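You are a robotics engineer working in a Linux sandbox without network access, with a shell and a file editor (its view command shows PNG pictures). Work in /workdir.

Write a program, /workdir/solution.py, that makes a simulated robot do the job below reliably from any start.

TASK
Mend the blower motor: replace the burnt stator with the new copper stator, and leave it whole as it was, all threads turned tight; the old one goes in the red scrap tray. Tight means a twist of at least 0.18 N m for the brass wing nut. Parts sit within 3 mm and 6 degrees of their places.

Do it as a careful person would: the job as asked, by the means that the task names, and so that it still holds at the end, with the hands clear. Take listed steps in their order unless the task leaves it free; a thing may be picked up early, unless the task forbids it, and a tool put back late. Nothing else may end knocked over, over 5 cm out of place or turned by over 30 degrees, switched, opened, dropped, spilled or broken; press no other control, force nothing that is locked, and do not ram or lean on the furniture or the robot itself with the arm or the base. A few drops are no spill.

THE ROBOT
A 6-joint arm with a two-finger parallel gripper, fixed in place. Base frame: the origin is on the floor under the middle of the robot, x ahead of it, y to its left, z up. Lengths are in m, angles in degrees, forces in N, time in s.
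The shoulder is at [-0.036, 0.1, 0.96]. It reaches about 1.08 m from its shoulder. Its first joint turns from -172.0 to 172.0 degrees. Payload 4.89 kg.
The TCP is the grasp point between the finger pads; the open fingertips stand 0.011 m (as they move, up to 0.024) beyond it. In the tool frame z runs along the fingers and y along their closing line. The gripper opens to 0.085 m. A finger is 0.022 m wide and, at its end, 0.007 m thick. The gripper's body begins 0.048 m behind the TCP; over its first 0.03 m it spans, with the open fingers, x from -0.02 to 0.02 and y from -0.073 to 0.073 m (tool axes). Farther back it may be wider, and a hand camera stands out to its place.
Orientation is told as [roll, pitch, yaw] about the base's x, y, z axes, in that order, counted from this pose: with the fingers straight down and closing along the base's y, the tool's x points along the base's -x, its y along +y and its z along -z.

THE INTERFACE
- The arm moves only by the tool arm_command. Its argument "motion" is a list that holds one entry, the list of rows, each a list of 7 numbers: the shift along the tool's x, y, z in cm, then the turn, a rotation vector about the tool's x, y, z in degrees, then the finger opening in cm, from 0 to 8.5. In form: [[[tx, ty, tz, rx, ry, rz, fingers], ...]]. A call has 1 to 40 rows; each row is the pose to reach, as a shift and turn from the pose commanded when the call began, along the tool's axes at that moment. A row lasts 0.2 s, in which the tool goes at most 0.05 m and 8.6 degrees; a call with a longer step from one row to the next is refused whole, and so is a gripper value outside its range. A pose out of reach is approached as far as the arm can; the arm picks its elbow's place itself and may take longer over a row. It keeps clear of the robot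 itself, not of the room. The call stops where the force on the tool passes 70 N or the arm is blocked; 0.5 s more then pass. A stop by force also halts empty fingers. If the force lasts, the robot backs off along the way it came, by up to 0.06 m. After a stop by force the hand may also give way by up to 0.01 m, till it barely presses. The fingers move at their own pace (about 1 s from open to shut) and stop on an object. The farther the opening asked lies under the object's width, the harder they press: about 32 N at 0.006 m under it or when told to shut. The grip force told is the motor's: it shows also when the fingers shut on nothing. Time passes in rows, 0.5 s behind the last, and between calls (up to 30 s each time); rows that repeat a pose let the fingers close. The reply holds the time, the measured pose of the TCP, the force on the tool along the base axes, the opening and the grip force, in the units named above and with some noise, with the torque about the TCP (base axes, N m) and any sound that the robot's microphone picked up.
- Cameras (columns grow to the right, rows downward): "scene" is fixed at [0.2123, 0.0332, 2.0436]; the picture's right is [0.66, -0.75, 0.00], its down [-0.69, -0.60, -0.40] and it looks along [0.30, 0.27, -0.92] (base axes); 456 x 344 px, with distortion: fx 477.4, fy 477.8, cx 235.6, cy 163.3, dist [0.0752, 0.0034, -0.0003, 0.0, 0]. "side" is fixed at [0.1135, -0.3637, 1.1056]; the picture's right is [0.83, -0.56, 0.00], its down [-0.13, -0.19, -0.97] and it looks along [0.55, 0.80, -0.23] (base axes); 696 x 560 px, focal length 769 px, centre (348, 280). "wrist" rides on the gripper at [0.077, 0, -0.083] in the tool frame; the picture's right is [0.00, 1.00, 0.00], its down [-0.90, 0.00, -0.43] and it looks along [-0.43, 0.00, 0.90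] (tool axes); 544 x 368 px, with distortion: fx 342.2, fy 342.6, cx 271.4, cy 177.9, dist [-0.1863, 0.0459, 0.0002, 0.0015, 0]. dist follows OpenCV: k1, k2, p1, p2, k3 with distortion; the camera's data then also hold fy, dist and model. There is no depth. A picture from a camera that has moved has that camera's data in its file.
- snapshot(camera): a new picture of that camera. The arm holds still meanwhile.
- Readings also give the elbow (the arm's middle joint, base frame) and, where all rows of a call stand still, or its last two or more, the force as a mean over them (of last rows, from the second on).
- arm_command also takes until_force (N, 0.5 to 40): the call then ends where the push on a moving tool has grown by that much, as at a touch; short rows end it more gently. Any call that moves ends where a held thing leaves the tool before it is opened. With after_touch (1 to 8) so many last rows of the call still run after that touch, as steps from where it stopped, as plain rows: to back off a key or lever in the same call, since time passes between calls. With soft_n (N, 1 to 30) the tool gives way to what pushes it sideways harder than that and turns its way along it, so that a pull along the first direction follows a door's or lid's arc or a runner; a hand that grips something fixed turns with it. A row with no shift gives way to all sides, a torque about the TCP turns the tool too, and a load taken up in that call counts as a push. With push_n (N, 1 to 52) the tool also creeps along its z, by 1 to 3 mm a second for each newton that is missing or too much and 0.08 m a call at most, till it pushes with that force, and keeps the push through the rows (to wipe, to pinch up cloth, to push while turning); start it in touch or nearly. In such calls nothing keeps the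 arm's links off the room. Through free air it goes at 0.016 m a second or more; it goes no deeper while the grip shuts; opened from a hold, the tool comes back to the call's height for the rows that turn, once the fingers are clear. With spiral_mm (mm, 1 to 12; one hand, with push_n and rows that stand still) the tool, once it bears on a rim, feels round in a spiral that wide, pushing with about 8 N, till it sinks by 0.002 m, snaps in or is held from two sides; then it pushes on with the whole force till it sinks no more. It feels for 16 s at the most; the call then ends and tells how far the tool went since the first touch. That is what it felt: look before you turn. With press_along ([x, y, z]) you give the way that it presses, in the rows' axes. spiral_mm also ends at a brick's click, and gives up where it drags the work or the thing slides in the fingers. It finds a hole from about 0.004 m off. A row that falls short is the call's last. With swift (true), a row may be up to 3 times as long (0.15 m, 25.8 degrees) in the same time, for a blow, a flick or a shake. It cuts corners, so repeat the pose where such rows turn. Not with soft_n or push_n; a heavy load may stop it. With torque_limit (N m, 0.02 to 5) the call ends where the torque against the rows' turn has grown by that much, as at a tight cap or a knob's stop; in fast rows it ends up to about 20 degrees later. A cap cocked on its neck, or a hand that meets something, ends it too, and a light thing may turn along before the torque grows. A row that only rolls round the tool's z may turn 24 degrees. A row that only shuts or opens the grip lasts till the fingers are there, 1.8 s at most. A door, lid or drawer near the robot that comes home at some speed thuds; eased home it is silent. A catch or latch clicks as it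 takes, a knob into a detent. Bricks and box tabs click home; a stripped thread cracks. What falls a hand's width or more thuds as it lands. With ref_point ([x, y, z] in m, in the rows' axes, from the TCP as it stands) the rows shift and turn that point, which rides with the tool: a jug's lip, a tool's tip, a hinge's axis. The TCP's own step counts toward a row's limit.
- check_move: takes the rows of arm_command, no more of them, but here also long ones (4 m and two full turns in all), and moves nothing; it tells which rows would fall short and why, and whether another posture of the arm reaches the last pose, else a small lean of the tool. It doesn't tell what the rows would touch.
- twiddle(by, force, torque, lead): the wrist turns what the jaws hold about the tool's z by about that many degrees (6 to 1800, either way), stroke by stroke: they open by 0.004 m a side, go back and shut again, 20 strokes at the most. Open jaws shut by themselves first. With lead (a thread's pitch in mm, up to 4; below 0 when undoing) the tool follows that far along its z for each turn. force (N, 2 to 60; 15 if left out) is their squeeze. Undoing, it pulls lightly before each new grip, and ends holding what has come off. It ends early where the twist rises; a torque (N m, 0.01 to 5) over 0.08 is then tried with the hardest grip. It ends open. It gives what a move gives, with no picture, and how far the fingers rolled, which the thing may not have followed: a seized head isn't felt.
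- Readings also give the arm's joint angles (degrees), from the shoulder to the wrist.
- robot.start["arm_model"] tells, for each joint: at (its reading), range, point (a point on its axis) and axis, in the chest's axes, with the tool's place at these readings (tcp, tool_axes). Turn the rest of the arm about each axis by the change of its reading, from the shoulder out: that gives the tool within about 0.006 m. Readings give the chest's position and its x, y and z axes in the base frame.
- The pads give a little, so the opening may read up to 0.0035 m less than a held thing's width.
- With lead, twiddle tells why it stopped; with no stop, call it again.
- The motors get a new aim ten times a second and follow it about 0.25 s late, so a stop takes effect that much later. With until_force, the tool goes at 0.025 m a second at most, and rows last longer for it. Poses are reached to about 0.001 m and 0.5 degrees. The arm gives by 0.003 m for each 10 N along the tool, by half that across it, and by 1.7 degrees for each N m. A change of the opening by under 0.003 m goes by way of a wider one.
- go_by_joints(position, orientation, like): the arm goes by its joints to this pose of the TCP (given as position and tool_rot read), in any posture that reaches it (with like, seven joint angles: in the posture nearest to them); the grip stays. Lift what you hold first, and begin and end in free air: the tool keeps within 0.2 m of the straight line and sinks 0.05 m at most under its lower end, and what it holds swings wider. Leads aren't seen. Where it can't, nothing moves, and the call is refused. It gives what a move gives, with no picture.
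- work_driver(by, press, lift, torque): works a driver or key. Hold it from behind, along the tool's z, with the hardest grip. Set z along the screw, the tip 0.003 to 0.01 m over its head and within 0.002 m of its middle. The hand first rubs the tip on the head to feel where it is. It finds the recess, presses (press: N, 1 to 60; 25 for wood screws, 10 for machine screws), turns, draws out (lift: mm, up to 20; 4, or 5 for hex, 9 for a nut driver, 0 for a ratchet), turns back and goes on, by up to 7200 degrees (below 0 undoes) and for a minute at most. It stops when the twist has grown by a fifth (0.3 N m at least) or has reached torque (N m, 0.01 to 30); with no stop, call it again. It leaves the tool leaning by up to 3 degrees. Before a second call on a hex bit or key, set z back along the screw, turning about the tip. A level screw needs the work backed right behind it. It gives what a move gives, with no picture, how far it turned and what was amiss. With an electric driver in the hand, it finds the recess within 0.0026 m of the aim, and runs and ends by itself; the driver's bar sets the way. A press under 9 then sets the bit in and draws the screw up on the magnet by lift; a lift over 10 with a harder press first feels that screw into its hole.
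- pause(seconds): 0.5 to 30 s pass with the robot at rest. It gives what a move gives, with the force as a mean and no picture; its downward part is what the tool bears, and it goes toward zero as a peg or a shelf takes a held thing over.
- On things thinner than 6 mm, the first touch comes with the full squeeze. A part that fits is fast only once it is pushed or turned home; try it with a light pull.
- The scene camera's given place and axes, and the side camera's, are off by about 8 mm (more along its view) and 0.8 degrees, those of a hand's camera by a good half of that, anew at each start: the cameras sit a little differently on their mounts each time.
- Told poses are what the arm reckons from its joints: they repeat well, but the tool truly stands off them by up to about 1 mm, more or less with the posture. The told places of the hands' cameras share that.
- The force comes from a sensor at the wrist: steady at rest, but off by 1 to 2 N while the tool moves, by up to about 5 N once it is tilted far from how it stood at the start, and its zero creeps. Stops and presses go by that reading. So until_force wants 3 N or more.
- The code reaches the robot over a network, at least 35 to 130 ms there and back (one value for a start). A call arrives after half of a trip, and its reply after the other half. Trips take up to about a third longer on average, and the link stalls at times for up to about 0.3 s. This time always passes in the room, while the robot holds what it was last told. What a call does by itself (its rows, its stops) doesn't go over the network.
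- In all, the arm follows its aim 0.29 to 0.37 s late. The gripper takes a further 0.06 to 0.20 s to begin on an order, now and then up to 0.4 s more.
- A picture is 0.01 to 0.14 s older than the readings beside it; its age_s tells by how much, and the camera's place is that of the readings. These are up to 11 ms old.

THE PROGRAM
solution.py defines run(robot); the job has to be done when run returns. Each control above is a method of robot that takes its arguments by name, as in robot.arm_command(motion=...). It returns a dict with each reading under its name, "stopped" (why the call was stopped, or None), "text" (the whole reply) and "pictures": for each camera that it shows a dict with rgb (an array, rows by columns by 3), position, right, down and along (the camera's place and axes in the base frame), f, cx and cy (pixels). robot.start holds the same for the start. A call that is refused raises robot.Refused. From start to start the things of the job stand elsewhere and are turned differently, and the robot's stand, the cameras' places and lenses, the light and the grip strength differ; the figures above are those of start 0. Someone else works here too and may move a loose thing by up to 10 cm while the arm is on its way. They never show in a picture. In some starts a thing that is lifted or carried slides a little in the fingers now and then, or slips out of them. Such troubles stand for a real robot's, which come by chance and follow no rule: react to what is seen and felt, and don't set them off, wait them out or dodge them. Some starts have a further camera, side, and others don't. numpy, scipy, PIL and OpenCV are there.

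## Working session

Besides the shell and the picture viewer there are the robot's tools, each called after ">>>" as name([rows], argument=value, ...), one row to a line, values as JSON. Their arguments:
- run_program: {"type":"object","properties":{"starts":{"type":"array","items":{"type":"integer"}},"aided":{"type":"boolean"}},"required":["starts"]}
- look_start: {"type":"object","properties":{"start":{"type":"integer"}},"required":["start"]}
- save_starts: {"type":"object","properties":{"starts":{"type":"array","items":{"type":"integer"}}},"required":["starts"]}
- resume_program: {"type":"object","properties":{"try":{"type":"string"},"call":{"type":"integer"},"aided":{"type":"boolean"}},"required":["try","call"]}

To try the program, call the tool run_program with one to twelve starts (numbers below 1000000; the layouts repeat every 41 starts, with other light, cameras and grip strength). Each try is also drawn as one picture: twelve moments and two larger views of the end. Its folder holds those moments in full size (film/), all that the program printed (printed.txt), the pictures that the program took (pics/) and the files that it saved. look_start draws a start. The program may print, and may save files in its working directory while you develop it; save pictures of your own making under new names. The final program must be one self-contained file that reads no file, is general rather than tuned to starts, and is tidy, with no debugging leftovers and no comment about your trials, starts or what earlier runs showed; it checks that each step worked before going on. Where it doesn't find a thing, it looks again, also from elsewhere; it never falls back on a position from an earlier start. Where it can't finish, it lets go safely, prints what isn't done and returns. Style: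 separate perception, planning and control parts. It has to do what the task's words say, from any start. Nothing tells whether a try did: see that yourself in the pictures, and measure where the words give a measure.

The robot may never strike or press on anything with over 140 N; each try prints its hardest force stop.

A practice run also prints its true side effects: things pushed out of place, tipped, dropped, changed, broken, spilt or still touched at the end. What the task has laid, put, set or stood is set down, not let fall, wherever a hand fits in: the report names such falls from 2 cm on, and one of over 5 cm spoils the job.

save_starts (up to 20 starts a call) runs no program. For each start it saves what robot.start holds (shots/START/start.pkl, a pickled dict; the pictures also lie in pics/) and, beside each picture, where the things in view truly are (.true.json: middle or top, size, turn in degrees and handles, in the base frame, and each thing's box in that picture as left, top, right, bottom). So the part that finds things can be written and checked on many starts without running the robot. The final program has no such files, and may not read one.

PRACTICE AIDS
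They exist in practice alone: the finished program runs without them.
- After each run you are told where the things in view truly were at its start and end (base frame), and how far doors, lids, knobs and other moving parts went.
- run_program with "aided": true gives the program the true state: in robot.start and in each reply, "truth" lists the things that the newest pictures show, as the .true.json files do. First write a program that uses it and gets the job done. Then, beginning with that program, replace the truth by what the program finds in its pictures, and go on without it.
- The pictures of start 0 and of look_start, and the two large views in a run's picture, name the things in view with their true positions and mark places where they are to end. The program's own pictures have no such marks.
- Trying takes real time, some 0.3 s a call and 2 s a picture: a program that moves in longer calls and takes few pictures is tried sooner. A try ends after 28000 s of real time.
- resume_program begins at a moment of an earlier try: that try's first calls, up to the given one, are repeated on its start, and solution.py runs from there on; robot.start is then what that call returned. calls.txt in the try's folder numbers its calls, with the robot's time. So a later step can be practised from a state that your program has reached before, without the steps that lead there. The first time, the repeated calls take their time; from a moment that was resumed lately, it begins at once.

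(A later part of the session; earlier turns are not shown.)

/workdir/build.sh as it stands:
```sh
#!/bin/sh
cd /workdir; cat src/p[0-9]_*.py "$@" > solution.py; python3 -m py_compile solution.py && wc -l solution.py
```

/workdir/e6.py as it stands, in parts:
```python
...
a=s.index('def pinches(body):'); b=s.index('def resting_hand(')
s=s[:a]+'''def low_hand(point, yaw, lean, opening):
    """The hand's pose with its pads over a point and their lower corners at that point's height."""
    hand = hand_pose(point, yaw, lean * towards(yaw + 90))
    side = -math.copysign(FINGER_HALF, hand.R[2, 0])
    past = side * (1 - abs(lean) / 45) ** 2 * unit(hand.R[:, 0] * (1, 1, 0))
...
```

>>> run_program(starts=[128,169,192,356,292,333,261,133,134,135,136,137], aided=true)

```text
start 128: the program ran to its end; ended at 1040 s after 561 calls; force stops 0; side effects: none; picture: runs/049_start128/film.png
truly, at the start (base frame, m): new copper stator middle [0.268, -0.771, 0.754], turned -176.0 degrees; motor rotor middle [0.38, -0.73, 0.818], turned 180.0 degrees; motor end shield middle [0.38, -0.73, 0.821], turned 180.0 degrees; brass wing nut middle [0.427, -0.73, 0.837], turned 180.0 degrees; brass wing nut middle [0.333, -0.73, 0.837], turned 180.0 degrees; burnt stator middle [0.38, -0.73, 0.797], turned 180.0 degrees; motor scrap top [0.14, -0.708, 0.739], turned -169.0 degrees; red plug middle [-0.229, -0.727, 0.741], turned 180.0 degrees; green plug middle [-0.141, -0.727, 0.741], turned 180.0 degrees; red plug middle [-0.281, -0.727, 0.741], turned 180.0 degrees; green plug middle [-0.089, -0.727, 0.741], turned 180.0 degrees; red lead middle [-0.255, -0.629, 0.738]; green lead middle [-0.115, -0.63, 0.738]; wiring chart middle [-0.33, -0.993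, 0.868], turned 180.0 degrees
truly, at the end (base frame, m): new copper stator middle [0.38, -0.73, 0.797], turned -135.0 degrees; motor rotor middle [0.38, -0.73, 0.818], turned -180.0 degrees; motor end shield middle [0.38, -0.731, 0.821], turned -180.0 degrees; brass wing nut middle [0.427, -0.73, 0.837], turned -58.0 degrees; brass wing nut middle [0.333, -0.73, 0.837], turned 115.0 degrees; burnt stator middle [0.139, -0.709, 0.758], turned 143.0 degrees; motor scrap top [0.14, -0.708, 0.739], turned -169.0 degrees; blower motor leaflet middle [0.259, -0.934, 0.868], turned 177.0 degrees; rotor block middle [0.545, -0.815, 0.747], turned 180.0 degrees; red scrap tray middle [0.14, -0.708, 0.749], turned -169.0 degrees
Done: the new stator is in, both nuts are tight and the old stator is in the tray.
calls 561 t 1039.9 cpu 20

start 169: the program ran to its end; ended at 1062 s after 568 calls; force stops 0; side effects: none; picture: runs/049_start169/film.png
truly, at the start (base frame, m): new copper stator middle [0.268, -0.771, 0.754], turned -176.0 degrees; motor rotor middle [0.38, -0.73, 0.818], turned 180.0 degrees; motor end shield middle [0.38, -0.73, 0.821], turned 180.0 degrees; brass wing nut middle [0.427, -0.73, 0.837], turned 180.0 degrees; brass wing nut middle [0.333, -0.73, 0.837], turned 180.0 degrees; burnt stator middle [0.38, -0.73, 0.797], turned 180.0 degrees; motor scrap top [0.14, -0.708, 0.739], turned -169.0 degrees; red plug middle [-0.281, -0.727, 0.741], turned 180.0 degrees; red plug middle [-0.229, -0.727, 0.741], turned 180.0 degrees; red lead middle [-0.255, -0.629, 0.738]; wiring chart middle [-0.33, -0.993, 0.868], turned 180.0 degrees; green plug middle [-0.141, -0.727, 0.741], turned 180.0 degrees; green plug middle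 [-0.089, -0.727, 0.741], turned 180.0 degrees; green lead middle [-0.115, -0.63, 0.738]
truly, at the end (base frame, m): new copper stator middle [0.38, -0.73, 0.797], turned 89.0 degrees; motor rotor middle [0.38, -0.73, 0.818], turned 180.0 degrees; motor end shield middle [0.38, -0.73, 0.821], turned -180.0 degrees; brass wing nut middle [0.427, -0.73, 0.837], turned -52.0 degrees; brass wing nut middle [0.333, -0.73, 0.837], turned -63.0 degrees; burnt stator middle [0.14, -0.708, 0.758], turned 146.0 degrees; motor scrap top [0.14, -0.708, 0.739], turned -169.0 degrees; blower motor leaflet middle [0.259, -0.934, 0.868], turned 177.0 degrees; rotor block middle [0.545, -0.815, 0.747], turned 180.0 degrees; red scrap tray middle [0.14, -0.708, 0.749], turned -169.0 degrees
Done: the new stator is in, both nuts are tight and the old stator is in the tray.
calls 568 t 1061.8 cpu 20

start 192: the program ran to its end; ended at 1055 s after 558 calls; force stops 0; side effects: none; picture: runs/049_start192/film.png
truly, at the start (base frame, m): new copper stator middle [0.097, -0.583, 0.754], turned 15.0 degrees; motor rotor middle [0.29, -0.53, 0.818], turned -135.0 degrees; motor end shield middle [0.29, -0.53, 0.821], turned -135.0 degrees; brass wing nut middle [0.323, -0.497, 0.837], turned -135.0 degrees; brass wing nut middle [0.257, -0.564, 0.837], turned -135.0 degrees; burnt stator middle [0.29, -0.53, 0.797], turned -135.0 degrees; motor scrap top [0.148, -0.743, 0.739], turned 125.0 degrees; green lead middle [-0.131, -0.809, 0.738]; green plug middle [-0.044, -0.86, 0.741], turned -135.0 degrees; green plug middle [-0.08, -0.897, 0.741], turned -135.0 degrees; red lead middle [-0.23, -0.908, 0.738]; red plug middle [-0.143, -0.959, 0.741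], turned -135.0 degrees; red plug middle [-0.179, -0.996, 0.741], turned -135.0 degrees; red scrap tray middle [0.148, -0.743, 0.749], turned 125.0 degrees
truly, at the end (base frame, m): new copper stator middle [0.29, -0.531, 0.797], turned 43.0 degrees; motor rotor middle [0.29, -0.53, 0.818], turned -135.0 degrees; motor end shield middle [0.29, -0.53, 0.821], turned -135.0 degrees; brass wing nut middle [0.323, -0.497, 0.837], turned -52.0 degrees; brass wing nut middle [0.257, -0.564, 0.837], turned 110.0 degrees; burnt stator middle [0.148, -0.743, 0.758], turned -145.0 degrees; motor scrap top [0.148, -0.743, 0.739], turned 125.0 degrees; blower motor leaflet middle [0.497, -0.678, 0.868], turned -134.0 degrees; rotor block middle [0.467, -0.474, 0.747], turned -135.0 degrees; red scrap tray middle [0.148, -0.743, 0.749], turned 125.0 degrees
Done: the new stator is in, both nuts are tight and the old stator is in the tray.
calls 558 t 1054.7 cpu 20

start 356: the program ran to its end; ended at 974 s after 542 calls; force stops 0; side effects: none; picture: runs/049_start356/film.png
truly, at the start (base frame, m): new copper stator middle [0.097, -0.583, 0.754], turned 15.0 degrees; motor rotor middle [0.29, -0.53, 0.818], turned -135.0 degrees; motor end shield middle [0.29, -0.53, 0.821], turned -135.0 degrees; brass wing nut middle [0.323, -0.497, 0.837], turned -135.0 degrees; brass wing nut middle [0.257, -0.564, 0.837], turned -135.0 degrees; burnt stator middle [0.29, -0.53, 0.797], turned -135.0 degrees; motor scrap top [0.148, -0.743, 0.739], turned 125.0 degrees; green lead middle [-0.131, -0.809, 0.738]; green plug middle [-0.044, -0.86, 0.741], turned -135.0 degrees; green plug middle [-0.08, -0.897, 0.741], turned -135.0 degrees; red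 lead middle [-0.23, -0.908, 0.738]; red plug middle [-0.143, -0.959, 0.741], turned -135.0 degrees; red plug middle [-0.179, -0.996, 0.741], turned -135.0 degrees; red scrap tray middle [0.148, -0.743, 0.749], turned 125.0 degrees
truly, at the end (base frame, m): new copper stator middle [0.29, -0.53, 0.797], turned 42.0 degrees; motor rotor middle [0.29, -0.53, 0.818], turned -134.0 degrees; motor end shield middle [0.29, -0.53, 0.821], turned -135.0 degrees; brass wing nut middle [0.323, -0.497, 0.837], turned -51.0 degrees; brass wing nut middle [0.257, -0.564, 0.837], turned -65.0 degrees; burnt stator middle [0.147, -0.743, 0.758], turned -145.0 degrees; motor scrap top [0.148, -0.743, 0.739], turned 125.0 degrees; blower motor leaflet middle [0.497, -0.678, 0.868], turned -134.0 degrees; rotor block middle [0.467, -0.474, 0.747], turned -135.0 degrees; red scrap tray middle [0.148, -0.743, 0.749], turned 125.0 degrees
Done: the new stator is in, both nuts are tight and the old stator is in the tray.
calls 542 t 973.8 cpu 20

start 292: the program ran to its end; ended at 1021 s after 571 calls; force stops 0; side effects: none; picture: runs/049_start292/film.png
truly, at the start (base frame, m): new copper stator middle [0.268, -0.771, 0.754], turned -176.0 degrees; motor rotor middle [0.38, -0.73, 0.818], turned 180.0 degrees; motor end shield middle [0.38, -0.73, 0.821], turned -180.0 degrees; brass wing nut middle [0.427, -0.73, 0.837], turned -180.0 degrees; brass wing nut middle [0.333, -0.73, 0.837], turned -180.0 degrees; burnt stator middle [0.38, -0.73, 0.797], turned -180.0 degrees; motor scrap top [0.14, -0.708, 0.739], turned -169.0 degrees; green lead middle [-0.115, -0.63, 0.738]; red scrap tray middle [0.14, -0.708, 0.749], turned -169.0 degrees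; green plug middle [-0.089, -0.727, 0.741], turned 180.0 degrees
truly, at the end (base frame, m): new copper stator middle [0.38, -0.73, 0.797], turned -135.0 degrees; motor rotor middle [0.38, -0.73, 0.818], turned -180.0 degrees; motor end shield middle [0.38, -0.73, 0.821], turned 180.0 degrees; brass wing nut middle [0.427, -0.73, 0.837], turned -60.0 degrees; brass wing nut middle [0.333, -0.73, 0.837], turned -63.0 degrees; burnt stator middle [0.14, -0.708, 0.758], turned 146.0 degrees; motor scrap top [0.14, -0.708, 0.739], turned -169.0 degrees; blower motor leaflet middle [0.259, -0.934, 0.868], turned 177.0 degrees; rotor block middle [0.545, -0.815, 0.747], turned -180.0 degrees; red scrap tray middle [0.14, -0.708, 0.749], turned -169.0 degrees
fit the end shield: the part slipped out of the fingers; starting the step again
Done: the new stator is in, both nuts are tight and the old stator is in the tray.
calls 571 t 1021.4 cpu 25

start 333: the program ran to its end; ended at 1056 s after 580 calls; force stops 0; side effects: none; picture: runs/049_start333/film.png
truly, at the start (base frame, m): new copper stator middle [0.268, -0.771, 0.754], turned -176.0 degrees; motor rotor middle [0.38, -0.73, 0.818], turned 180.0 degrees; motor end shield middle [0.38, -0.73, 0.821], turned 180.0 degrees; brass wing nut middle [0.427, -0.73, 0.837], turned 180.0 degrees; brass wing nut middle [0.333, -0.73, 0.837], turned 180.0 degrees; burnt stator middle [0.38, -0.73, 0.797], turned 180.0 degrees; motor scrap top [0.14, -0.708, 0.739], turned -169.0 degrees; red scrap tray middle [0.14, -0.708, 0.749], turned -169.0 degrees; green lead middle [-0.115, -0.63, 0.738]
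truly, at the end (base frame, m): new copper stator middle [0.379, -0.73, 0.797], turned -134.0 degrees; motor rotor middle [0.38, -0.73, 0.818], turned 180.0 degrees; motor end shield middle [0.38, -0.73, 0.821], turned -180.0 degrees; brass wing nut middle [0.427, -0.73, 0.837], turned 122.0 degrees; brass wing nut middle [0.333, -0.73, 0.837], turned -64.0 degrees; burnt stator middle [0.14, -0.708, 0.758], turned 146.0 degrees; motor scrap top [0.14, -0.708, 0.739], turned -169.0 degrees; blower motor leaflet middle [0.259, -0.934, 0.868], turned 177.0 degrees; rotor block middle [0.545, -0.815, 0.747], turned 180.0 degrees; red scrap tray middle [0.14, -0.708, 0.749], turned -169.0 degrees
Done: the new stator is in, both nuts are tight and the old stator is in the tray.
calls 580 t 1056.0 cpu 20

start 261: the program ran to its end; ended at 1097 s after 558 calls; force stops 0; side effects: none; picture: runs/049_start261/film.png
truly, at the start (base frame, m): new copper stator middle [0.799, -0.362, 0.754], turned 147.0 degrees; motor rotor middle [0.714, -0.318, 0.818], turned -135.0 degrees; motor end shield middle [0.714, -0.318, 0.821], turned -135.0 degrees; brass wing nut middle [0.747, -0.285, 0.837], turned -135.0 degrees; brass wing nut middle [0.681, -0.351, 0.837], turned -135.0 degrees; burnt stator middle [0.714, -0.318, 0.797], turned -135.0 degrees; motor scrap top [0.547, -0.506, 0.739], turned -158.0 degrees; green lead middle [0.293, -0.597, 0.738]; red lead middle [0.194, -0.696, 0.738]
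truly, at the end (base frame, m): new copper stator middle [0.714, -0.318, 0.797], turned 134.0 degrees; motor rotor middle [0.714, -0.318, 0.818], turned -135.0 degrees; motor end shield middle [0.714, -0.318, 0.821], turned -135.0 degrees; brass wing nut middle [0.747, -0.285, 0.837], turned 169.0 degrees; brass wing nut middle [0.681, -0.351, 0.837], turned -27.0 degrees; burnt stator middle [0.548, -0.507, 0.758], turned -173.0 degrees; motor scrap top [0.547, -0.506, 0.739], turned -158.0 degrees; blower motor leaflet middle [0.891, -0.501, 0.868], turned -133.0 degrees; rotor block middle [0.891, -0.261, 0.747], turned -135.0 degrees; red scrap tray middle [0.547, -0.506, 0.749], turned -158.0 degrees
Done: the new stator is in, both nuts are tight and the old stator is in the tray.
calls 558 t 1097.1 cpu 23

start 133: the program ran to its end; ended at 1012 s after 563 calls; force stops 0; side effects: none; picture: runs/049_start133/film.png
truly, at the start (base frame, m): new copper stator middle [0.708, 0.459, 0.754], turned -168.0 degrees; motor rotor middle [0.68, 0.58, 0.818], turned -90.0 degrees; motor end shield middle [0.68, 0.58, 0.821], turned -90.0 degrees; brass wing nut middle [0.68, 0.627, 0.837], turned -90.0 degrees; brass wing nut middle [0.68, 0.533, 0.837], turned -90.0 degrees; burnt stator middle [0.68, 0.58, 0.797], turned -90.0 degrees; motor scrap top [0.577, 0.337, 0.739], turned -81.0 degrees
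truly, at the end (base frame, m): new copper stator middle [0.68, 0.58, 0.797], turned -133.0 degrees; motor rotor middle [0.68, 0.58, 0.818], turned -90.0 degrees; motor end shield middle [0.68, 0.58, 0.821], turned -90.0 degrees; brass wing nut middle [0.68, 0.627, 0.837], turned 59.0 degrees; brass wing nut middle [0.68, 0.533, 0.837], turned -132.0 degrees; burnt stator middle [0.577, 0.337, 0.758], turned -111.0 degrees; motor scrap top [0.577, 0.337, 0.739], turned -81.0 degrees; blower motor leaflet middle [0.923, 0.626, 0.868], turned -91.0 degrees; rotor block middle [0.765, 0.745, 0.747], turned -90.0 degrees; red scrap tray middle [0.577, 0.337, 0.749], turned -81.0 degrees
Done: the new stator is in, both nuts are tight and the old stator is in the tray.
calls 563 t 1012.4 cpu 20

start 134: the program ran to its end; ended at 1084 s after 566 calls; force stops 0; side effects: none; picture: runs/049_start134/film.png
truly, at the start (base frame, m): new copper stator middle [0.761, 0.523, 0.754], turned -158.0 degrees; motor rotor middle [0.68, 0.63, 0.818], turned -90.0 degrees; motor end shield middle [0.68, 0.63, 0.821], turned -90.0 degrees; brass wing nut middle [0.68, 0.677, 0.837], turned -90.0 degrees; brass wing nut middle [0.68, 0.583, 0.837], turned -90.0 degrees; burnt stator middle [0.68, 0.63, 0.797], turned -90.0 degrees; motor scrap top [0.739, 0.346, 0.739], turned 176.0 degrees; green lead middle [0.58, 0.135, 0.738]
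truly, at the end (base frame, m): new copper stator middle [0.68, 0.63, 0.797], turned -135.0 degrees; motor rotor middle [0.68, 0.63, 0.818], turned -90.0 degrees; motor end shield middle [0.68, 0.63, 0.821], turned -90.0 degrees; brass wing nut middle [0.68, 0.677, 0.837], turned -123.0 degrees; brass wing nut middle [0.68, 0.583, 0.837], turned -128.0 degrees; burnt stator middle [0.738, 0.346, 0.758], turned -124.0 degrees; motor scrap top [0.739, 0.346, 0.739], turned 176.0 degrees; blower motor leaflet middle [0.94, 0.597, 0.868], turned -89.0 degrees; rotor block middle [0.765, 0.795, 0.747], turned -90.0 degrees; red scrap tray middle [0.739, 0.346, 0.749], turned 176.0 degrees
Done: the new stator is in, both nuts are tight and the old stator is in the tray.
calls 566 t 1083.9 cpu 22

start 135: the program ran to its end; ended at 1063 s after 573 calls; force stops 0; side effects: none; picture: runs/049_start135/film.png
truly, at the start (base frame, m): new copper stator middle [0.598, 0.369, 0.754], turned 165.0 degrees; motor rotor middle [0.68, 0.48, 0.818], turned -90.0 degrees; motor end shield middle [0.68, 0.48, 0.821], turned -90.0 degrees; brass wing nut middle [0.68, 0.527, 0.837], turned -90.0 degrees; brass wing nut middle [0.68, 0.433, 0.837], turned -90.0 degrees; burnt stator middle [0.68, 0.48, 0.797], turned -90.0 degrees; motor scrap top [0.695, 0.19, 0.739], turned -81.0 degrees; red lead middle [0.579, -0.155, 0.738]; green lead middle [0.58, -0.015, 0.738]; red plug middle [0.677, -0.129, 0.741], turned -90.0 degrees; red plug middle [0.677, -0.181, 0.741], turned -90.0 degrees; green plug middle [0.677, -0.041, 0.741], turned -90.0 degrees; green plug middle [0.677, 0.011, 0.741], turned -90.0 degrees
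truly, at the end (base frame, m): new copper stator middle [0.681, 0.48, 0.797], turned 178.0 degrees; motor rotor middle [0.68, 0.48, 0.818], turned -90.0 degrees; motor end shield middle [0.681, 0.48, 0.821], turned -90.0 degrees; brass wing nut middle [0.68, 0.527, 0.837], turned -127.0 degrees; brass wing nut middle [0.68, 0.433, 0.837], turned -138.0 degrees; burnt stator middle [0.695, 0.19, 0.758], turned -127.0 degrees; motor scrap top [0.695, 0.19, 0.739], turned -81.0 degrees; blower motor leaflet middle [0.941, 0.468, 0.868], turned -91.0 degrees; rotor block middle [0.765, 0.645, 0.747], turned -90.0 degrees; red scrap tray middle [0.695, 0.19, 0.749], turned -81.0 degrees
screw the right nut on: the part slipped out of the fingers; starting the step again
Done: the new stator is in, both nuts are tight and the old stator is in the tray.
calls 573 t 1063.3 cpu 21

start 136: the program ran to its end; ended at 1064 s after 555 calls; force stops 0; side effects: none; picture: runs/049_start136/film.png
truly, at the start (base frame, m): new copper stator middle [0.859, 0.297, 0.754], turned 93.0 degrees; motor rotor middle [0.78, 0.43, 0.818], turned -90.0 degrees; motor end shield middle [0.78, 0.43, 0.821], turned -90.0 degrees; brass wing nut middle [0.78, 0.477, 0.837], turned -90.0 degrees; brass wing nut middle [0.78, 0.383, 0.837], turned -90.0 degrees; burnt stator middle [0.78, 0.43, 0.797], turned -90.0 degrees; motor scrap top [0.662, 0.241, 0.739], turned -75.0 degrees
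truly, at the end (base frame, m): new copper stator middle [0.78, 0.43, 0.797], turned 134.0 degrees; motor rotor middle [0.78, 0.43, 0.818], turned -90.0 degrees; motor end shield middle [0.78, 0.43, 0.821], turned -90.0 degrees; brass wing nut middle [0.78, 0.477, 0.837], turned -135.0 degrees; brass wing nut middle [0.78, 0.383, 0.837], turned 38.0 degrees; burnt stator middle [0.663, 0.241, 0.758], turned -105.0 degrees; motor scrap top [0.662, 0.241, 0.739], turned -75.0 degrees; blower motor leaflet middle [1.031, 0.512, 0.868], turned -93.0 degrees; rotor block middle [0.865, 0.595, 0.747], turned -90.0 degrees; red scrap tray middle [0.662, 0.241, 0.749], turned -75.0 degrees
Done: the new stator is in, both nuts are tight and the old stator is in the tray.
calls 555 t 1063.6 cpu 19

start 137: the program ran to its end; ended at 1050 s after 589 calls; force stops 0; side effects: none; picture: runs/049_start137/film.png
truly, at the start (base frame, m): new copper stator middle [0.657, 0.438, 0.754], turned -54.0 degrees; motor rotor middle [0.73, 0.58, 0.818], turned -90.0 degrees; motor end shield middle [0.73, 0.58, 0.821], turned -90.0 degrees; brass wing nut middle [0.73, 0.627, 0.837], turned -90.0 degrees; brass wing nut middle [0.73, 0.533, 0.837], turned -90.0 degrees; burnt stator middle [0.73, 0.58, 0.797], turned -90.0 degrees; motor scrap top [0.738, 0.294, 0.739], turned -84.0 degrees
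truly, at the end (base frame, m): new copper stator middle [0.73, 0.58, 0.797], turned -45.0 degrees; motor rotor middle [0.73, 0.58, 0.818], turned -90.0 degrees; motor end shield middle [0.73, 0.58, 0.821], turned -89.0 degrees; brass wing nut middle [0.73, 0.627, 0.837], turned 56.0 degrees; brass wing nut middle [0.73, 0.533, 0.837], turned -138.0 degrees; burnt stator middle [0.738, 0.295, 0.758], turned -129.0 degrees; motor scrap top [0.738, 0.294, 0.739], turned -84.0 degrees; blower motor leaflet middle [0.969, 0.576, 0.868], turned -91.0 degrees; rotor block middle [0.815, 0.745, 0.747], turned -90.0 degrees; red scrap tray middle [0.738, 0.294, 0.749], turned -84.0 degrees
fit the new stator: the new stator is not where it was; starting the step again
Done: the new stator is in, both nuts are tight and the old stator is in the tray.
calls 589 t 1050.2 cpu 21
```

```bash
cd /workdir; cp -r src src_bak12; ls v | head -50; python3 - <<'EOF'
import cv2
im=cv2.imread('/workdir/shots/133/pics/000_side.png'); print(im.shape)
cv2.imwrite('/workdir/v/a.png',cv2.resize(im,None,fx=2,fy=2,interpolation=cv2.INTER_CUBIC))
EOF
```

```text
a.png
b.png
bench.pkl
conf.pkl
held.pkl
o1.txt
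o2.txt
scene0.png
scene1.png
starts.pkl
(560, 696, 3)
```

View /workdir/v/a.png

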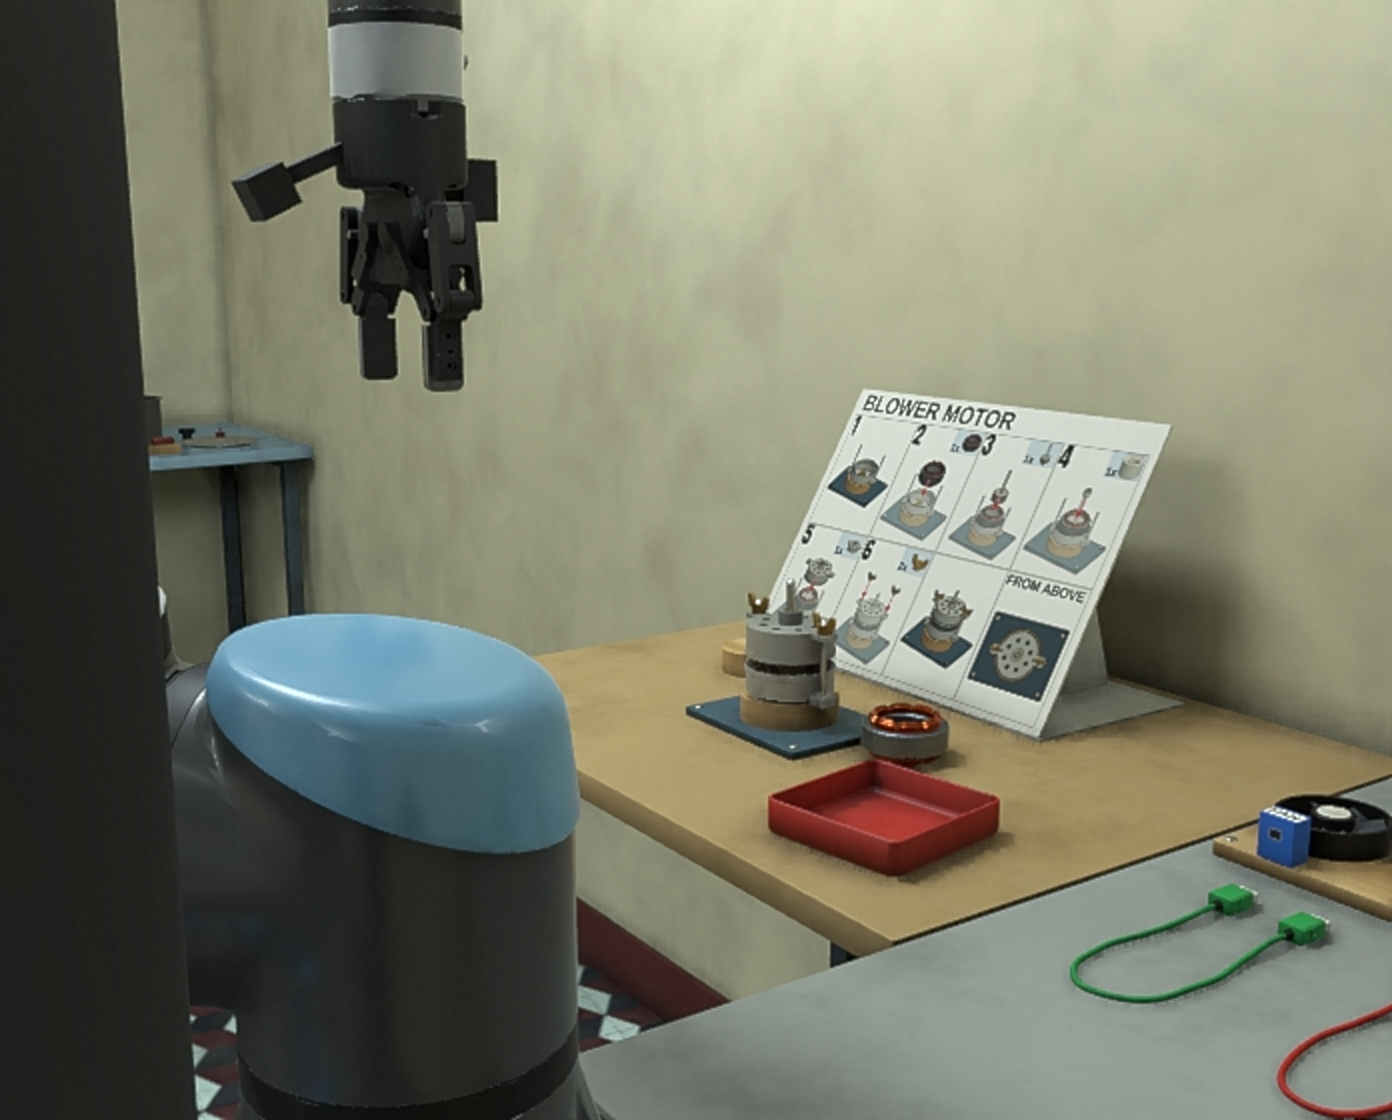

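```bash
cd /workdir; ./build.sh; grep -n "truth\|pickle\|open(" solution.py | grep -v "arm.open\|self.open\|def open"
```

```text
2195 solution.py
```

>>> run_program(starts=[205,206,207,208,209,211,212,213,214,215,216,217])

```text
start 205: the program ran to its end; ended at 1083 s after 595 calls; force stops 0; side effects: none; picture: runs/050_start205/film.png
truly, at the start (base frame, m): new copper stator middle [0.73, 0.301, 0.754], turned -39.0 degrees; motor rotor middle [0.68, 0.43, 0.818], turned -90.0 degrees; motor end shield middle [0.68, 0.43, 0.821], turned -90.0 degrees; brass wing nut middle [0.68, 0.477, 0.837], turned -90.0 degrees; brass wing nut middle [0.68, 0.383, 0.837], turned -90.0 degrees; burnt stator middle [0.68, 0.43, 0.797], turned -90.0 degrees; motor scrap top [0.59, 0.155, 0.739], turned -94.0 degrees; green plug middle [0.677, -0.039, 0.741], turned -90.0 degrees; green lead middle [0.58, -0.065, 0.738]; red scrap tray middle [0.59, 0.155, 0.749], turned -94.0 degrees; green plug middle [0.677, -0.091, 0.741], turned -90.0 degrees; red plug middle [0.677, -0.179, 0.741], turned -90.0 degrees; red lead middle [0.579, -0.205, 0.738]; red plug middle [0.677, -0.231, 0.741], turned -90.0 degrees
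truly, at the end (base frame, m): new copper stator middle [0.68, 0.43, 0.797], turned -2.0 degrees; motor rotor middle [0.68, 0.43, 0.818], turned -89.0 degrees; motor end shield middle [0.68, 0.43, 0.821], turned -90.0 degrees; brass wing nut middle [0.68, 0.477, 0.837], turned 43.0 degrees; brass wing nut middle [0.68, 0.383, 0.837], turned 39.0 degrees; burnt stator middle [0.59, 0.155, 0.758], turned -139.0 degrees; motor scrap top [0.59, 0.155, 0.739], turned -94.0 degrees; blower motor leaflet middle [0.938, 0.429, 0.868], turned -92.0 degrees; rotor block middle [0.765, 0.595, 0.747], turned -90.0 degrees; red scrap tray middle [0.59, 0.155, 0.749], turned -94.0 degrees
screw the left nut on: the part slipped out of the fingers; starting the step again
Done: the new stator is in, both nuts are tight and the old stator is in the tray.

start 206: the program ran to its end; ended at 1102 s after 578 calls; force stops 0; side effects: none; picture: runs/050_start206/film.png
truly, at the start (base frame, m): new copper stator middle [0.784, 0.445, 0.754], turned -54.0 degrees; motor rotor middle [0.672, 0.502, 0.818], turned -45.0 degrees; motor end shield middle [0.672, 0.502, 0.821], turned -45.0 degrees; brass wing nut middle [0.639, 0.535, 0.837], turned -45.0 degrees; brass wing nut middle [0.705, 0.469, 0.837], turned -45.0 degrees; burnt stator middle [0.672, 0.502, 0.797], turned -45.0 degrees; motor scrap top [0.732, 0.28, 0.739], turned -59.0 degrees
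truly, at the end (base frame, m): new copper stator middle [0.672, 0.502, 0.797], turned -88.0 degrees; motor rotor middle [0.672, 0.502, 0.818], turned -45.0 degrees; motor end shield middle [0.672, 0.502, 0.821], turned -45.0 degrees; brass wing nut middle [0.639, 0.535, 0.837], turned 54.0 degrees; brass wing nut middle [0.705, 0.469, 0.837], turned 41.0 degrees; burnt stator middle [0.731, 0.279, 0.758], turned -44.0 degrees; motor scrap top [0.732, 0.28, 0.739], turned -59.0 degrees; blower motor leaflet middle [0.87, 0.659, 0.868], turned -46.0 degrees; rotor block middle [0.615, 0.679, 0.747], turned -45.0 degrees; red scrap tray middle [0.732, 0.28, 0.749], turned -59.0 degrees
screw the right nut on: the right nut is not where it was; starting the step again
Done: the new stator is in, both nuts are tight and the old stator is in the tray.

start 207: the program ran to its end; ended at 1113 s after 626 calls; force stops 0; side effects: none; picture: runs/050_start207/film.png
truly, at the start (base frame, m): new copper stator middle [0.596, 0.375, 0.754], turned -154.0 degrees; motor rotor middle [0.68, 0.53, 0.818], turned -90.0 degrees; motor end shield middle [0.68, 0.53, 0.821], turned -90.0 degrees; brass wing nut middle [0.68, 0.577, 0.837], turned -90.0 degrees; brass wing nut middle [0.68, 0.483, 0.837], turned -90.0 degrees; burnt stator middle [0.68, 0.53, 0.797], turned -90.0 degrees; motor scrap top [0.672, 0.239, 0.739], turned -89.0 degrees; red scrap tray middle [0.672, 0.239, 0.749], turned -89.0 degrees; green plug middle [0.677, 0.061, 0.741], turned -90.0 degrees; green lead middle [0.58, 0.035, 0.738]; green plug middle [0.677, 0.009, 0.741], turned -90.0 degrees
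truly, at the end (base frame, m): new copper stator middle [0.68, 0.53, 0.797], turned -136.0 degrees; motor rotor middle [0.68, 0.53, 0.818], turned -91.0 degrees; motor end shield middle [0.68, 0.53, 0.821], turned -90.0 degrees; brass wing nut middle [0.68, 0.577, 0.837], turned -128.0 degrees; brass wing nut middle [0.68, 0.483, 0.837], turned 41.0 degrees; burnt stator middle [0.672, 0.238, 0.758], turned -134.0 degrees; motor scrap top [0.672, 0.239, 0.739], turned -89.0 degrees; blower motor leaflet middle [0.929, 0.533, 0.868], turned -88.0 degrees; rotor block middle [0.765, 0.695, 0.747], turned -90.0 degrees; red scrap tray middle [0.672, 0.239, 0.749], turned -89.0 degrees
take the end shield off: the part slipped out of the fingers; starting the step again
fit the new stator: the new stator is not where it was; starting the step again
fit the end shield: the part slipped out of the fingers; starting the step again
Done: the new stator is in, both nuts are tight and the old stator is in the tray.

start 208: the program ran to its end; ended at 1038 s after 553 calls; force stops 0; side effects: none; picture: runs/050_start208/film.png
truly, at the start (base frame, m): new copper stator middle [0.771, 0.366, 0.754], turned -65.0 degrees; motor rotor middle [0.73, 0.48, 0.818], turned -90.0 degrees; motor end shield middle [0.73, 0.48, 0.821], turned -90.0 degrees; brass wing nut middle [0.73, 0.527, 0.837], turned -90.0 degrees; brass wing nut middle [0.73, 0.433, 0.837], turned -90.0 degrees; burnt stator middle [0.73, 0.48, 0.797], turned -90.0 degrees; motor scrap top [0.695, 0.205, 0.739], turned -117.0 degrees
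truly, at the end (base frame, m): new copper stator middle [0.73, 0.48, 0.797], turned -1.0 degrees; motor rotor middle [0.73, 0.48, 0.818], turned -90.0 degrees; motor end shield middle [0.73, 0.48, 0.821], turned -90.0 degrees; brass wing nut middle [0.73, 0.527, 0.837], turned -133.0 degrees; brass wing nut middle [0.73, 0.433, 0.837], turned -142.0 degrees; burnt stator middle [0.695, 0.205, 0.758], turned -132.0 degrees; motor scrap top [0.695, 0.205, 0.739], turned -117.0 degrees; blower motor leaflet middle [0.969, 0.557, 0.868], turned -90.0 degrees; rotor block middle [0.815, 0.645, 0.747], turned -90.0 degrees; red scrap tray middle [0.695, 0.205, 0.749], turned -117.0 degrees
Done: the new stator is in, both nuts are tight and the old stator is in the tray.

start 209: the program ran to its end; ended at 1008 s after 554 calls; force stops 0; side effects: none; picture: runs/050_start209/film.png
truly, at the start (base frame, m): new copper stator middle [0.743, 0.348, 0.754], turned -145.0 degrees; motor rotor middle [0.68, 0.48, 0.818], turned -90.0 degrees; motor end shield middle [0.68, 0.48, 0.821], turned -90.0 degrees; brass wing nut middle [0.68, 0.527, 0.837], turned -90.0 degrees; brass wing nut middle [0.68, 0.433, 0.837], turned -90.0 degrees; burnt stator middle [0.68, 0.48, 0.797], turned -90.0 degrees; motor scrap top [0.623, 0.196, 0.739], turned -88.0 degrees; green lead middle [0.58, -0.015, 0.738]; green plug middle [0.677, 0.011, 0.741], turned -90.0 degrees; green plug middle [0.677, -0.041, 0.741], turned -90.0 degrees; red lead middle [0.579, -0.155, 0.738]; red scrap tray middle [0.623, 0.196, 0.749], turned -88.0 degrees; red plug middle [0.677, -0.129, 0.741], turned -90.0 degrees; red plug middle [0.677, -0.181, 0.741], turned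 -90.0 degrees
truly, at the end (base frame, m): new copper stator middle [0.68, 0.48, 0.797], turned -132.0 degrees; motor rotor middle [0.68, 0.48, 0.818], turned -90.0 degrees; motor end shield middle [0.68, 0.48, 0.821], turned -90.0 degrees; brass wing nut middle [0.68, 0.527, 0.837], turned -125.0 degrees; brass wing nut middle [0.68, 0.433, 0.837], turned -141.0 degrees; burnt stator middle [0.623, 0.196, 0.758], turned -133.0 degrees; motor scrap top [0.623, 0.196, 0.739], turned -88.0 degrees; blower motor leaflet middle [0.936, 0.551, 0.868], turned -88.0 degrees; rotor block middle [0.765, 0.645, 0.747], turned -90.0 degrees; red scrap tray middle [0.623, 0.196, 0.749], turned -88.0 degrees
Done: the new stator is in, both nuts are tight and the old stator is in the tray.

start 211: the program ran to its end; ended at 1001 s after 553 calls; force stops 0; side effects: none; picture: runs/050_start211/film.png
truly, at the start (base frame, m): new copper stator middle [0.846, 0.337, 0.754], turned -174.0 degrees; motor rotor middle [0.78, 0.48, 0.818], turned -90.0 degrees; motor end shield middle [0.78, 0.48, 0.821], turned -90.0 degrees; brass wing nut middle [0.78, 0.527, 0.837], turned -90.0 degrees; brass wing nut middle [0.78, 0.433, 0.837], turned -90.0 degrees; burnt stator middle [0.78, 0.48, 0.797], turned -90.0 degrees; motor scrap top [0.699, 0.224, 0.739], turned -74.0 degrees; green lead middle [0.68, -0.015, 0.738]; red lead middle [0.679, -0.155, 0.738]; green plug middle [0.777, 0.011, 0.741], turned -90.0 degrees; green plug middle [0.777, -0.041, 0.741], turned -90.0 degrees; red plug middle [0.777, -0.129, 0.741], turned -90.0 degrees; red scrap tray middle [0.699, 0.224, 0.749], turned -74.0 degrees
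truly, at the end (base frame, m): new copper stator middle [0.78, 0.48, 0.797], turned -135.0 degrees; motor rotor middle [0.78, 0.48, 0.818], turned -90.0 degrees; motor end shield middle [0.78, 0.48, 0.821], turned -90.0 degrees; brass wing nut middle [0.78, 0.527, 0.837], turned -139.0 degrees; brass wing nut middle [0.78, 0.433, 0.837], turned -149.0 degrees; burnt stator middle [0.699, 0.224, 0.758], turned -134.0 degrees; motor scrap top [0.699, 0.224, 0.739], turned -74.0 degrees; blower motor leaflet middle [1.032, 0.467, 0.868], turned -88.0 degrees; rotor block middle [0.865, 0.645, 0.747], turned -90.0 degrees; red scrap tray middle [0.699, 0.224, 0.749], turned -74.0 degrees
Done: the new stator is in, both nuts are tight and the old stator is in the tray.

start 212: the program ran to its end; ended at 1173 s after 657 calls; force stops 0; side effects: none; picture: runs/050_start212/film.png
truly, at the start (base frame, m): new copper stator middle [0.902, -0.041, 0.754], turned 106.0 degrees; motor rotor middle [0.83, 0.08, 0.818], turned -90.0 degrees; motor end shield middle [0.83, 0.08, 0.821], turned -90.0 degrees; brass wing nut middle [0.83, 0.127, 0.837], turned -90.0 degrees; brass wing nut middle [0.83, 0.033, 0.837], turned -90.0 degrees; burnt stator middle [0.83, 0.08, 0.797], turned -90.0 degrees; motor scrap top [0.751, -0.181, 0.739], turned -79.0 degrees
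truly, at the end (base frame, m): new copper stator middle [0.83, 0.08, 0.797], turned 46.0 degrees; motor rotor middle [0.83, 0.08, 0.818], turned -83.0 degrees; motor end shield middle [0.83, 0.08, 0.821], turned -90.0 degrees; brass wing nut middle [0.83, 0.127, 0.837], turned -161.0 degrees; brass wing nut middle [0.83, 0.033, 0.837], turned -168.0 degrees; burnt stator middle [0.751, -0.181, 0.758], turned -79.0 degrees; motor scrap top [0.751, -0.181, 0.739], turned -79.0 degrees; blower motor leaflet middle [1.085, 0.046, 0.868], turned -91.0 degrees; rotor block middle [0.921, 0.244, 0.747], turned -92.0 degrees; red scrap tray middle [0.751, -0.181, 0.749], turned -79.0 degrees
fit the new stator: the part slipped out of the fingers; starting the step again
screw the left nut on: the left nut is not where it was; starting the step again
screw the left nut on: the fingers met something on the way to the left nut; starting the step again
screw the left nut on: the fingers met something on the way to the left nut; starting the step again
screw the left nut on: the part slipped out of the fingers; starting the step again
screw the left nut on: the part slipped out of the fingers; starting the step again
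Done: the new stator is in, both nuts are tight and the old stator is in the tray.

start 213: the program ran to its end; ended at 1027 s after 571 calls; force stops 0; side effects: none; picture: runs/050_start213/film.png
truly, at the start (base frame, m): new copper stator middle [0.638, 0.517, 0.754], turned -153.0 degrees; motor rotor middle [0.68, 0.63, 0.818], turned -90.0 degrees; motor end shield middle [0.68, 0.63, 0.821], turned -90.0 degrees; brass wing nut middle [0.68, 0.677, 0.837], turned -90.0 degrees; brass wing nut middle [0.68, 0.583, 0.837], turned -90.0 degrees; burnt stator middle [0.68, 0.63, 0.797], turned -90.0 degrees; motor scrap top [0.605, 0.345, 0.739], turned -89.0 degrees
truly, at the end (base frame, m): new copper stator middle [0.68, 0.63, 0.797], turned -136.0 degrees; motor rotor middle [0.68, 0.63, 0.818], turned -90.0 degrees; motor end shield middle [0.68, 0.63, 0.821], turned -90.0 degrees; brass wing nut middle [0.68, 0.677, 0.837], turned 60.0 degrees; brass wing nut middle [0.68, 0.583, 0.837], turned 55.0 degrees; burnt stator middle [0.605, 0.345, 0.758], turned -119.0 degrees; motor scrap top [0.605, 0.345, 0.739], turned -89.0 degrees; blower motor leaflet middle [0.941, 0.617, 0.868], turned -89.0 degrees; rotor block middle [0.765, 0.795, 0.747], turned -90.0 degrees; red scrap tray middle [0.605, 0.345, 0.749], turned -89.0 degrees
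Done: the new stator is in, both nuts are tight and the old stator is in the tray.

start 214: the program ran to its end; ended at 1005 s after 566 calls; force stops 0; side effects: none; picture: runs/050_start214/film.png
truly, at the start (base frame, m): new copper stator middle [0.776, 0.473, 0.754], turned -109.0 degrees; motor rotor middle [0.68, 0.48, 0.818], turned -90.0 degrees; motor end shield middle [0.68, 0.48, 0.821], turned -90.0 degrees; brass wing nut middle [0.68, 0.527, 0.837], turned -90.0 degrees; brass wing nut middle [0.68, 0.433, 0.837], turned -90.0 degrees; burnt stator middle [0.68, 0.48, 0.797], turned -90.0 degrees; motor scrap top [0.609, 0.188, 0.739], turned -84.0 degrees; green plug middle [0.677, -0.041, 0.741], turned -90.0 degrees; green plug middle [0.677, 0.011, 0.741], turned -90.0 degrees; green lead middle [0.58, -0.015, 0.738]; red plug middle [0.677, -0.129, 0.741], turned -90.0 degrees; red lead middle [0.579, -0.155, 0.738]; red plug middle [0.677, -0.181, 0.741], turned -90.0 degrees; red scrap tray middle [0.609, 0.188, 0.749], turned -84.0 degrees
truly, at the end (base frame, m): new copper stator middle [0.68, 0.48, 0.797], turned -90.0 degrees; motor rotor middle [0.68, 0.48, 0.818], turned -90.0 degrees; motor end shield middle [0.68, 0.48, 0.821], turned -90.0 degrees; brass wing nut middle [0.68, 0.527, 0.837], turned -136.0 degrees; brass wing nut middle [0.68, 0.433, 0.837], turned 34.0 degrees; burnt stator middle [0.609, 0.189, 0.758], turned -129.0 degrees; motor scrap top [0.609, 0.188, 0.739], turned -84.0 degrees; rotor block middle [0.765, 0.645, 0.747], turned -90.0 degrees; blower motor leaflet middle [0.94, 0.405, 0.868], turned -88.0 degrees; red scrap tray middle [0.609, 0.188, 0.749], turned -84.0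 degrees
Done: the new stator is in, both nuts are tight and the old stator is in the tray.

start 215: the program ran to its end; ended at 1156 s after 611 calls; force stops 0; side effects: none; picture: runs/050_start215/film.png
truly, at the start (base frame, m): new copper stator middle [0.708, 0.459, 0.754], turned -168.0 degrees; motor rotor middle [0.68, 0.58, 0.818], turned -90.0 degrees; motor end shield middle [0.68, 0.58, 0.821], turned -90.0 degrees; brass wing nut middle [0.68, 0.627, 0.837], turned -90.0 degrees; brass wing nut middle [0.68, 0.533, 0.837], turned -90.0 degrees; burnt stator middle [0.68, 0.58, 0.797], turned -90.0 degrees; motor scrap top [0.577, 0.337, 0.739], turned -81.0 degrees; green lead middle [0.58, 0.085, 0.738]; green plug middle [0.677, 0.111, 0.741], turned -90.0 degrees; green plug middle [0.677, 0.059, 0.741], turned -90.0 degrees; red plug middle [0.677, -0.029, 0.741], turned -90.0 degrees; red lead middle [0.579, -0.055, 0.738]; red scrap tray middle [0.577, 0.337, 0.749], turned -81.0 degrees; red plug middle [0.677, -0.081, 0.741], turned -90.0 degrees
truly, at the end (base frame, m): new copper stator middle [0.68, 0.58, 0.797], turned -179.0 degrees; motor rotor middle [0.68, 0.58, 0.818], turned -89.0 degrees; motor end shield middle [0.68, 0.58, 0.821], turned -90.0 degrees; brass wing nut middle [0.68, 0.627, 0.837], turned -125.0 degrees; brass wing nut middle [0.68, 0.533, 0.837], turned -135.0 degrees; burnt stator middle [0.577, 0.337, 0.758], turned -111.0 degrees; motor scrap top [0.577, 0.337, 0.739], turned -81.0 degrees; blower motor leaflet middle [0.923, 0.626, 0.868], turned -91.0 degrees; rotor block middle [0.765, 0.745, 0.747], turned -90.0 degrees; red scrap tray middle [0.577, 0.337, 0.749],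 turned -81.0 degrees
fit the end shield: the part slipped out of the fingers; starting the step again
screw the right nut on: the right nut is not where it was; starting the step again
Done: the new stator is in, both nuts are tight and the old stator is in the tray.

start 216: the program ran to its end; ended at 989 s after 553 calls; force stops 0; side effects: none; picture: runs/050_start216/film.png
truly, at the start (base frame, m): new copper stator middle [0.761, 0.523, 0.754], turned -158.0 degrees; motor rotor middle [0.68, 0.63, 0.818], turned -90.0 degrees; motor end shield middle [0.68, 0.63, 0.821], turned -90.0 degrees; brass wing nut middle [0.68, 0.677, 0.837], turned -90.0 degrees; brass wing nut middle [0.68, 0.583, 0.837], turned -90.0 degrees; burnt stator middle [0.68, 0.63, 0.797], turned -90.0 degrees; motor scrap top [0.739, 0.346, 0.739], turned 176.0 degrees
truly, at the end (base frame, m): new copper stator middle [0.68, 0.63, 0.797], turned -133.0 degrees; motor rotor middle [0.68, 0.63, 0.818], turned -90.0 degrees; motor end shield middle [0.68, 0.63, 0.821], turned -90.0 degrees; brass wing nut middle [0.68, 0.677, 0.837], turned 61.0 degrees; brass wing nut middle [0.68, 0.583, 0.837], turned -127.0 degrees; burnt stator middle [0.74, 0.345, 0.758], turned -124.0 degrees; motor scrap top [0.739, 0.346, 0.739], turned 176.0 degrees; blower motor leaflet middle [0.94, 0.597, 0.868], turned -89.0 degrees; rotor block middle [0.765, 0.795, 0.747], turned -90.0 degrees; red scrap tray middle [0.739, 0.346, 0.749], turned 176.0 degrees
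Done: the new stator is in, both nuts are tight and the old stator is in the tray.

start 217: the program ran to its end; ended at 1071 s after 561 calls; force stops 0; side effects: none; picture: runs/050_start217/film.png
truly, at the start (base frame, m): new copper stator middle [0.598, 0.369, 0.754], turned 165.0 degrees; motor rotor middle [0.68, 0.48, 0.818], turned -90.0 degrees; motor end shield middle [0.68, 0.48, 0.821], turned -90.0 degrees; brass wing nut middle [0.68, 0.527, 0.837], turned -90.0 degrees; brass wing nut middle [0.68, 0.433, 0.837], turned -90.0 degrees; burnt stator middle [0.68, 0.48, 0.797], turned -90.0 degrees; motor scrap top [0.695, 0.19, 0.739], turned -81.0 degrees
truly, at the end (base frame, m): new copper stator middle [0.68, 0.48, 0.797], turned 179.0 degrees; motor rotor middle [0.68, 0.48, 0.818], turned -90.0 degrees; motor end shield middle [0.681, 0.48, 0.821], turned -90.0 degrees; brass wing nut middle [0.68, 0.527, 0.837], turned -129.0 degrees; brass wing nut middle [0.68, 0.433, 0.837], turned -142.0 degrees; burnt stator middle [0.695, 0.189, 0.758], turned -127.0 degrees; motor scrap top [0.695, 0.19, 0.739], turned -81.0 degrees; blower motor leaflet middle [0.941, 0.468, 0.868], turned -91.0 degrees; rotor block middle [0.765, 0.645, 0.747], turned -90.0 degrees; red scrap tray middle [0.695, 0.19, 0.749], turned -81.0 degrees
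Done: the new stator is in, both nuts are tight and the old stator is in the tray.
```

```bash
cd /workdir && ls && cat build.sh && wc -l solution.py src/* && ls runs | tail -20
```

```text
__pycache__
build.sh
cal0.py
cal1.py
cfg.py
dbg.py
dev.py
drops.py
e1.py
e2.py
e3.py
e4.py
e5.py
e6.py
ed.py
ex1.py
ex10.py
ex11.py
ex2.py
ex3.py
ex4.py
ex5.py
ex6.py
ex7.py
ex8.py
ex9.py
exA.py
exB.py
exC.py
exD.py
exG.py
exH.py
exR.py
exS.py
exT.py
exU.py
exV.py
exW.py
geo.py
lib0.py
lint.py
pics
pk.py
reach.py
replay.py
rk.sh
runs
sheet.py
shots
solution.py
src
src_bak1
src_bak10
src_bak11
src_bak12
src_bak2
src_bak3
src_bak4
src_bak5
src_bak6
src_bak7
src_bak8
src_bak9
st0.py
start0
t1.py
t10.py
t11.py
t12.py
t13.py
t14.py
t15.py
t16.py
t17.py
t18.py
t19.py
t2.py
t20.py
t21.py
t22.py
t23.py
t24.py
t25.py
t26.py
t27.py
t28.py
t29.py
t3.py
t30.py
t31.py
t32.py
t33.py
t34.py
t35.py
t36.py
t37.py
t38.py
t39.py
t4.py
t40.py
t41.py
t42.py
t43.py
t44.py
t45.py
t46.py
t47.py
t48.py
t49.py
t5.py
t50.py
t51.py
t52.py
t53.py
t54.py
t55.py
t56.py
t57.py
t58.py
t59.py
t6.py
t60.py
t61.py
t62.py
t63.py
t64.py
t65.py
t66.py
t67.py
t68.py
t69.py
t7.py
t70.py
t71.py
t72.py
t73.py
t74.py
t75.py
t76.py
t77.py
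t8.py
t9.py
tab.py
tk.py
v
#!/bin/sh
cd /workdir; cat src/p[0-9]_*.py "$@" > solution.py; python3 -m py_compile solution.py && wc -l solution.py
  2195 solution.py
   391 src/p1_shapes.py
   505 src/p2_perception.py
   519 src/p3_planning.py
   538 src/p4_control.py
   242 src/p5_job.py
  4390 total
049_start136
049_start137
049_start169
049_start192
049_start261
049_start292
049_start333
049_start356
050_start205
050_start206
050_start207
050_start208
050_start209
050_start211
050_start212
050_start213
050_start214
050_start215
050_start216
050_start217
```

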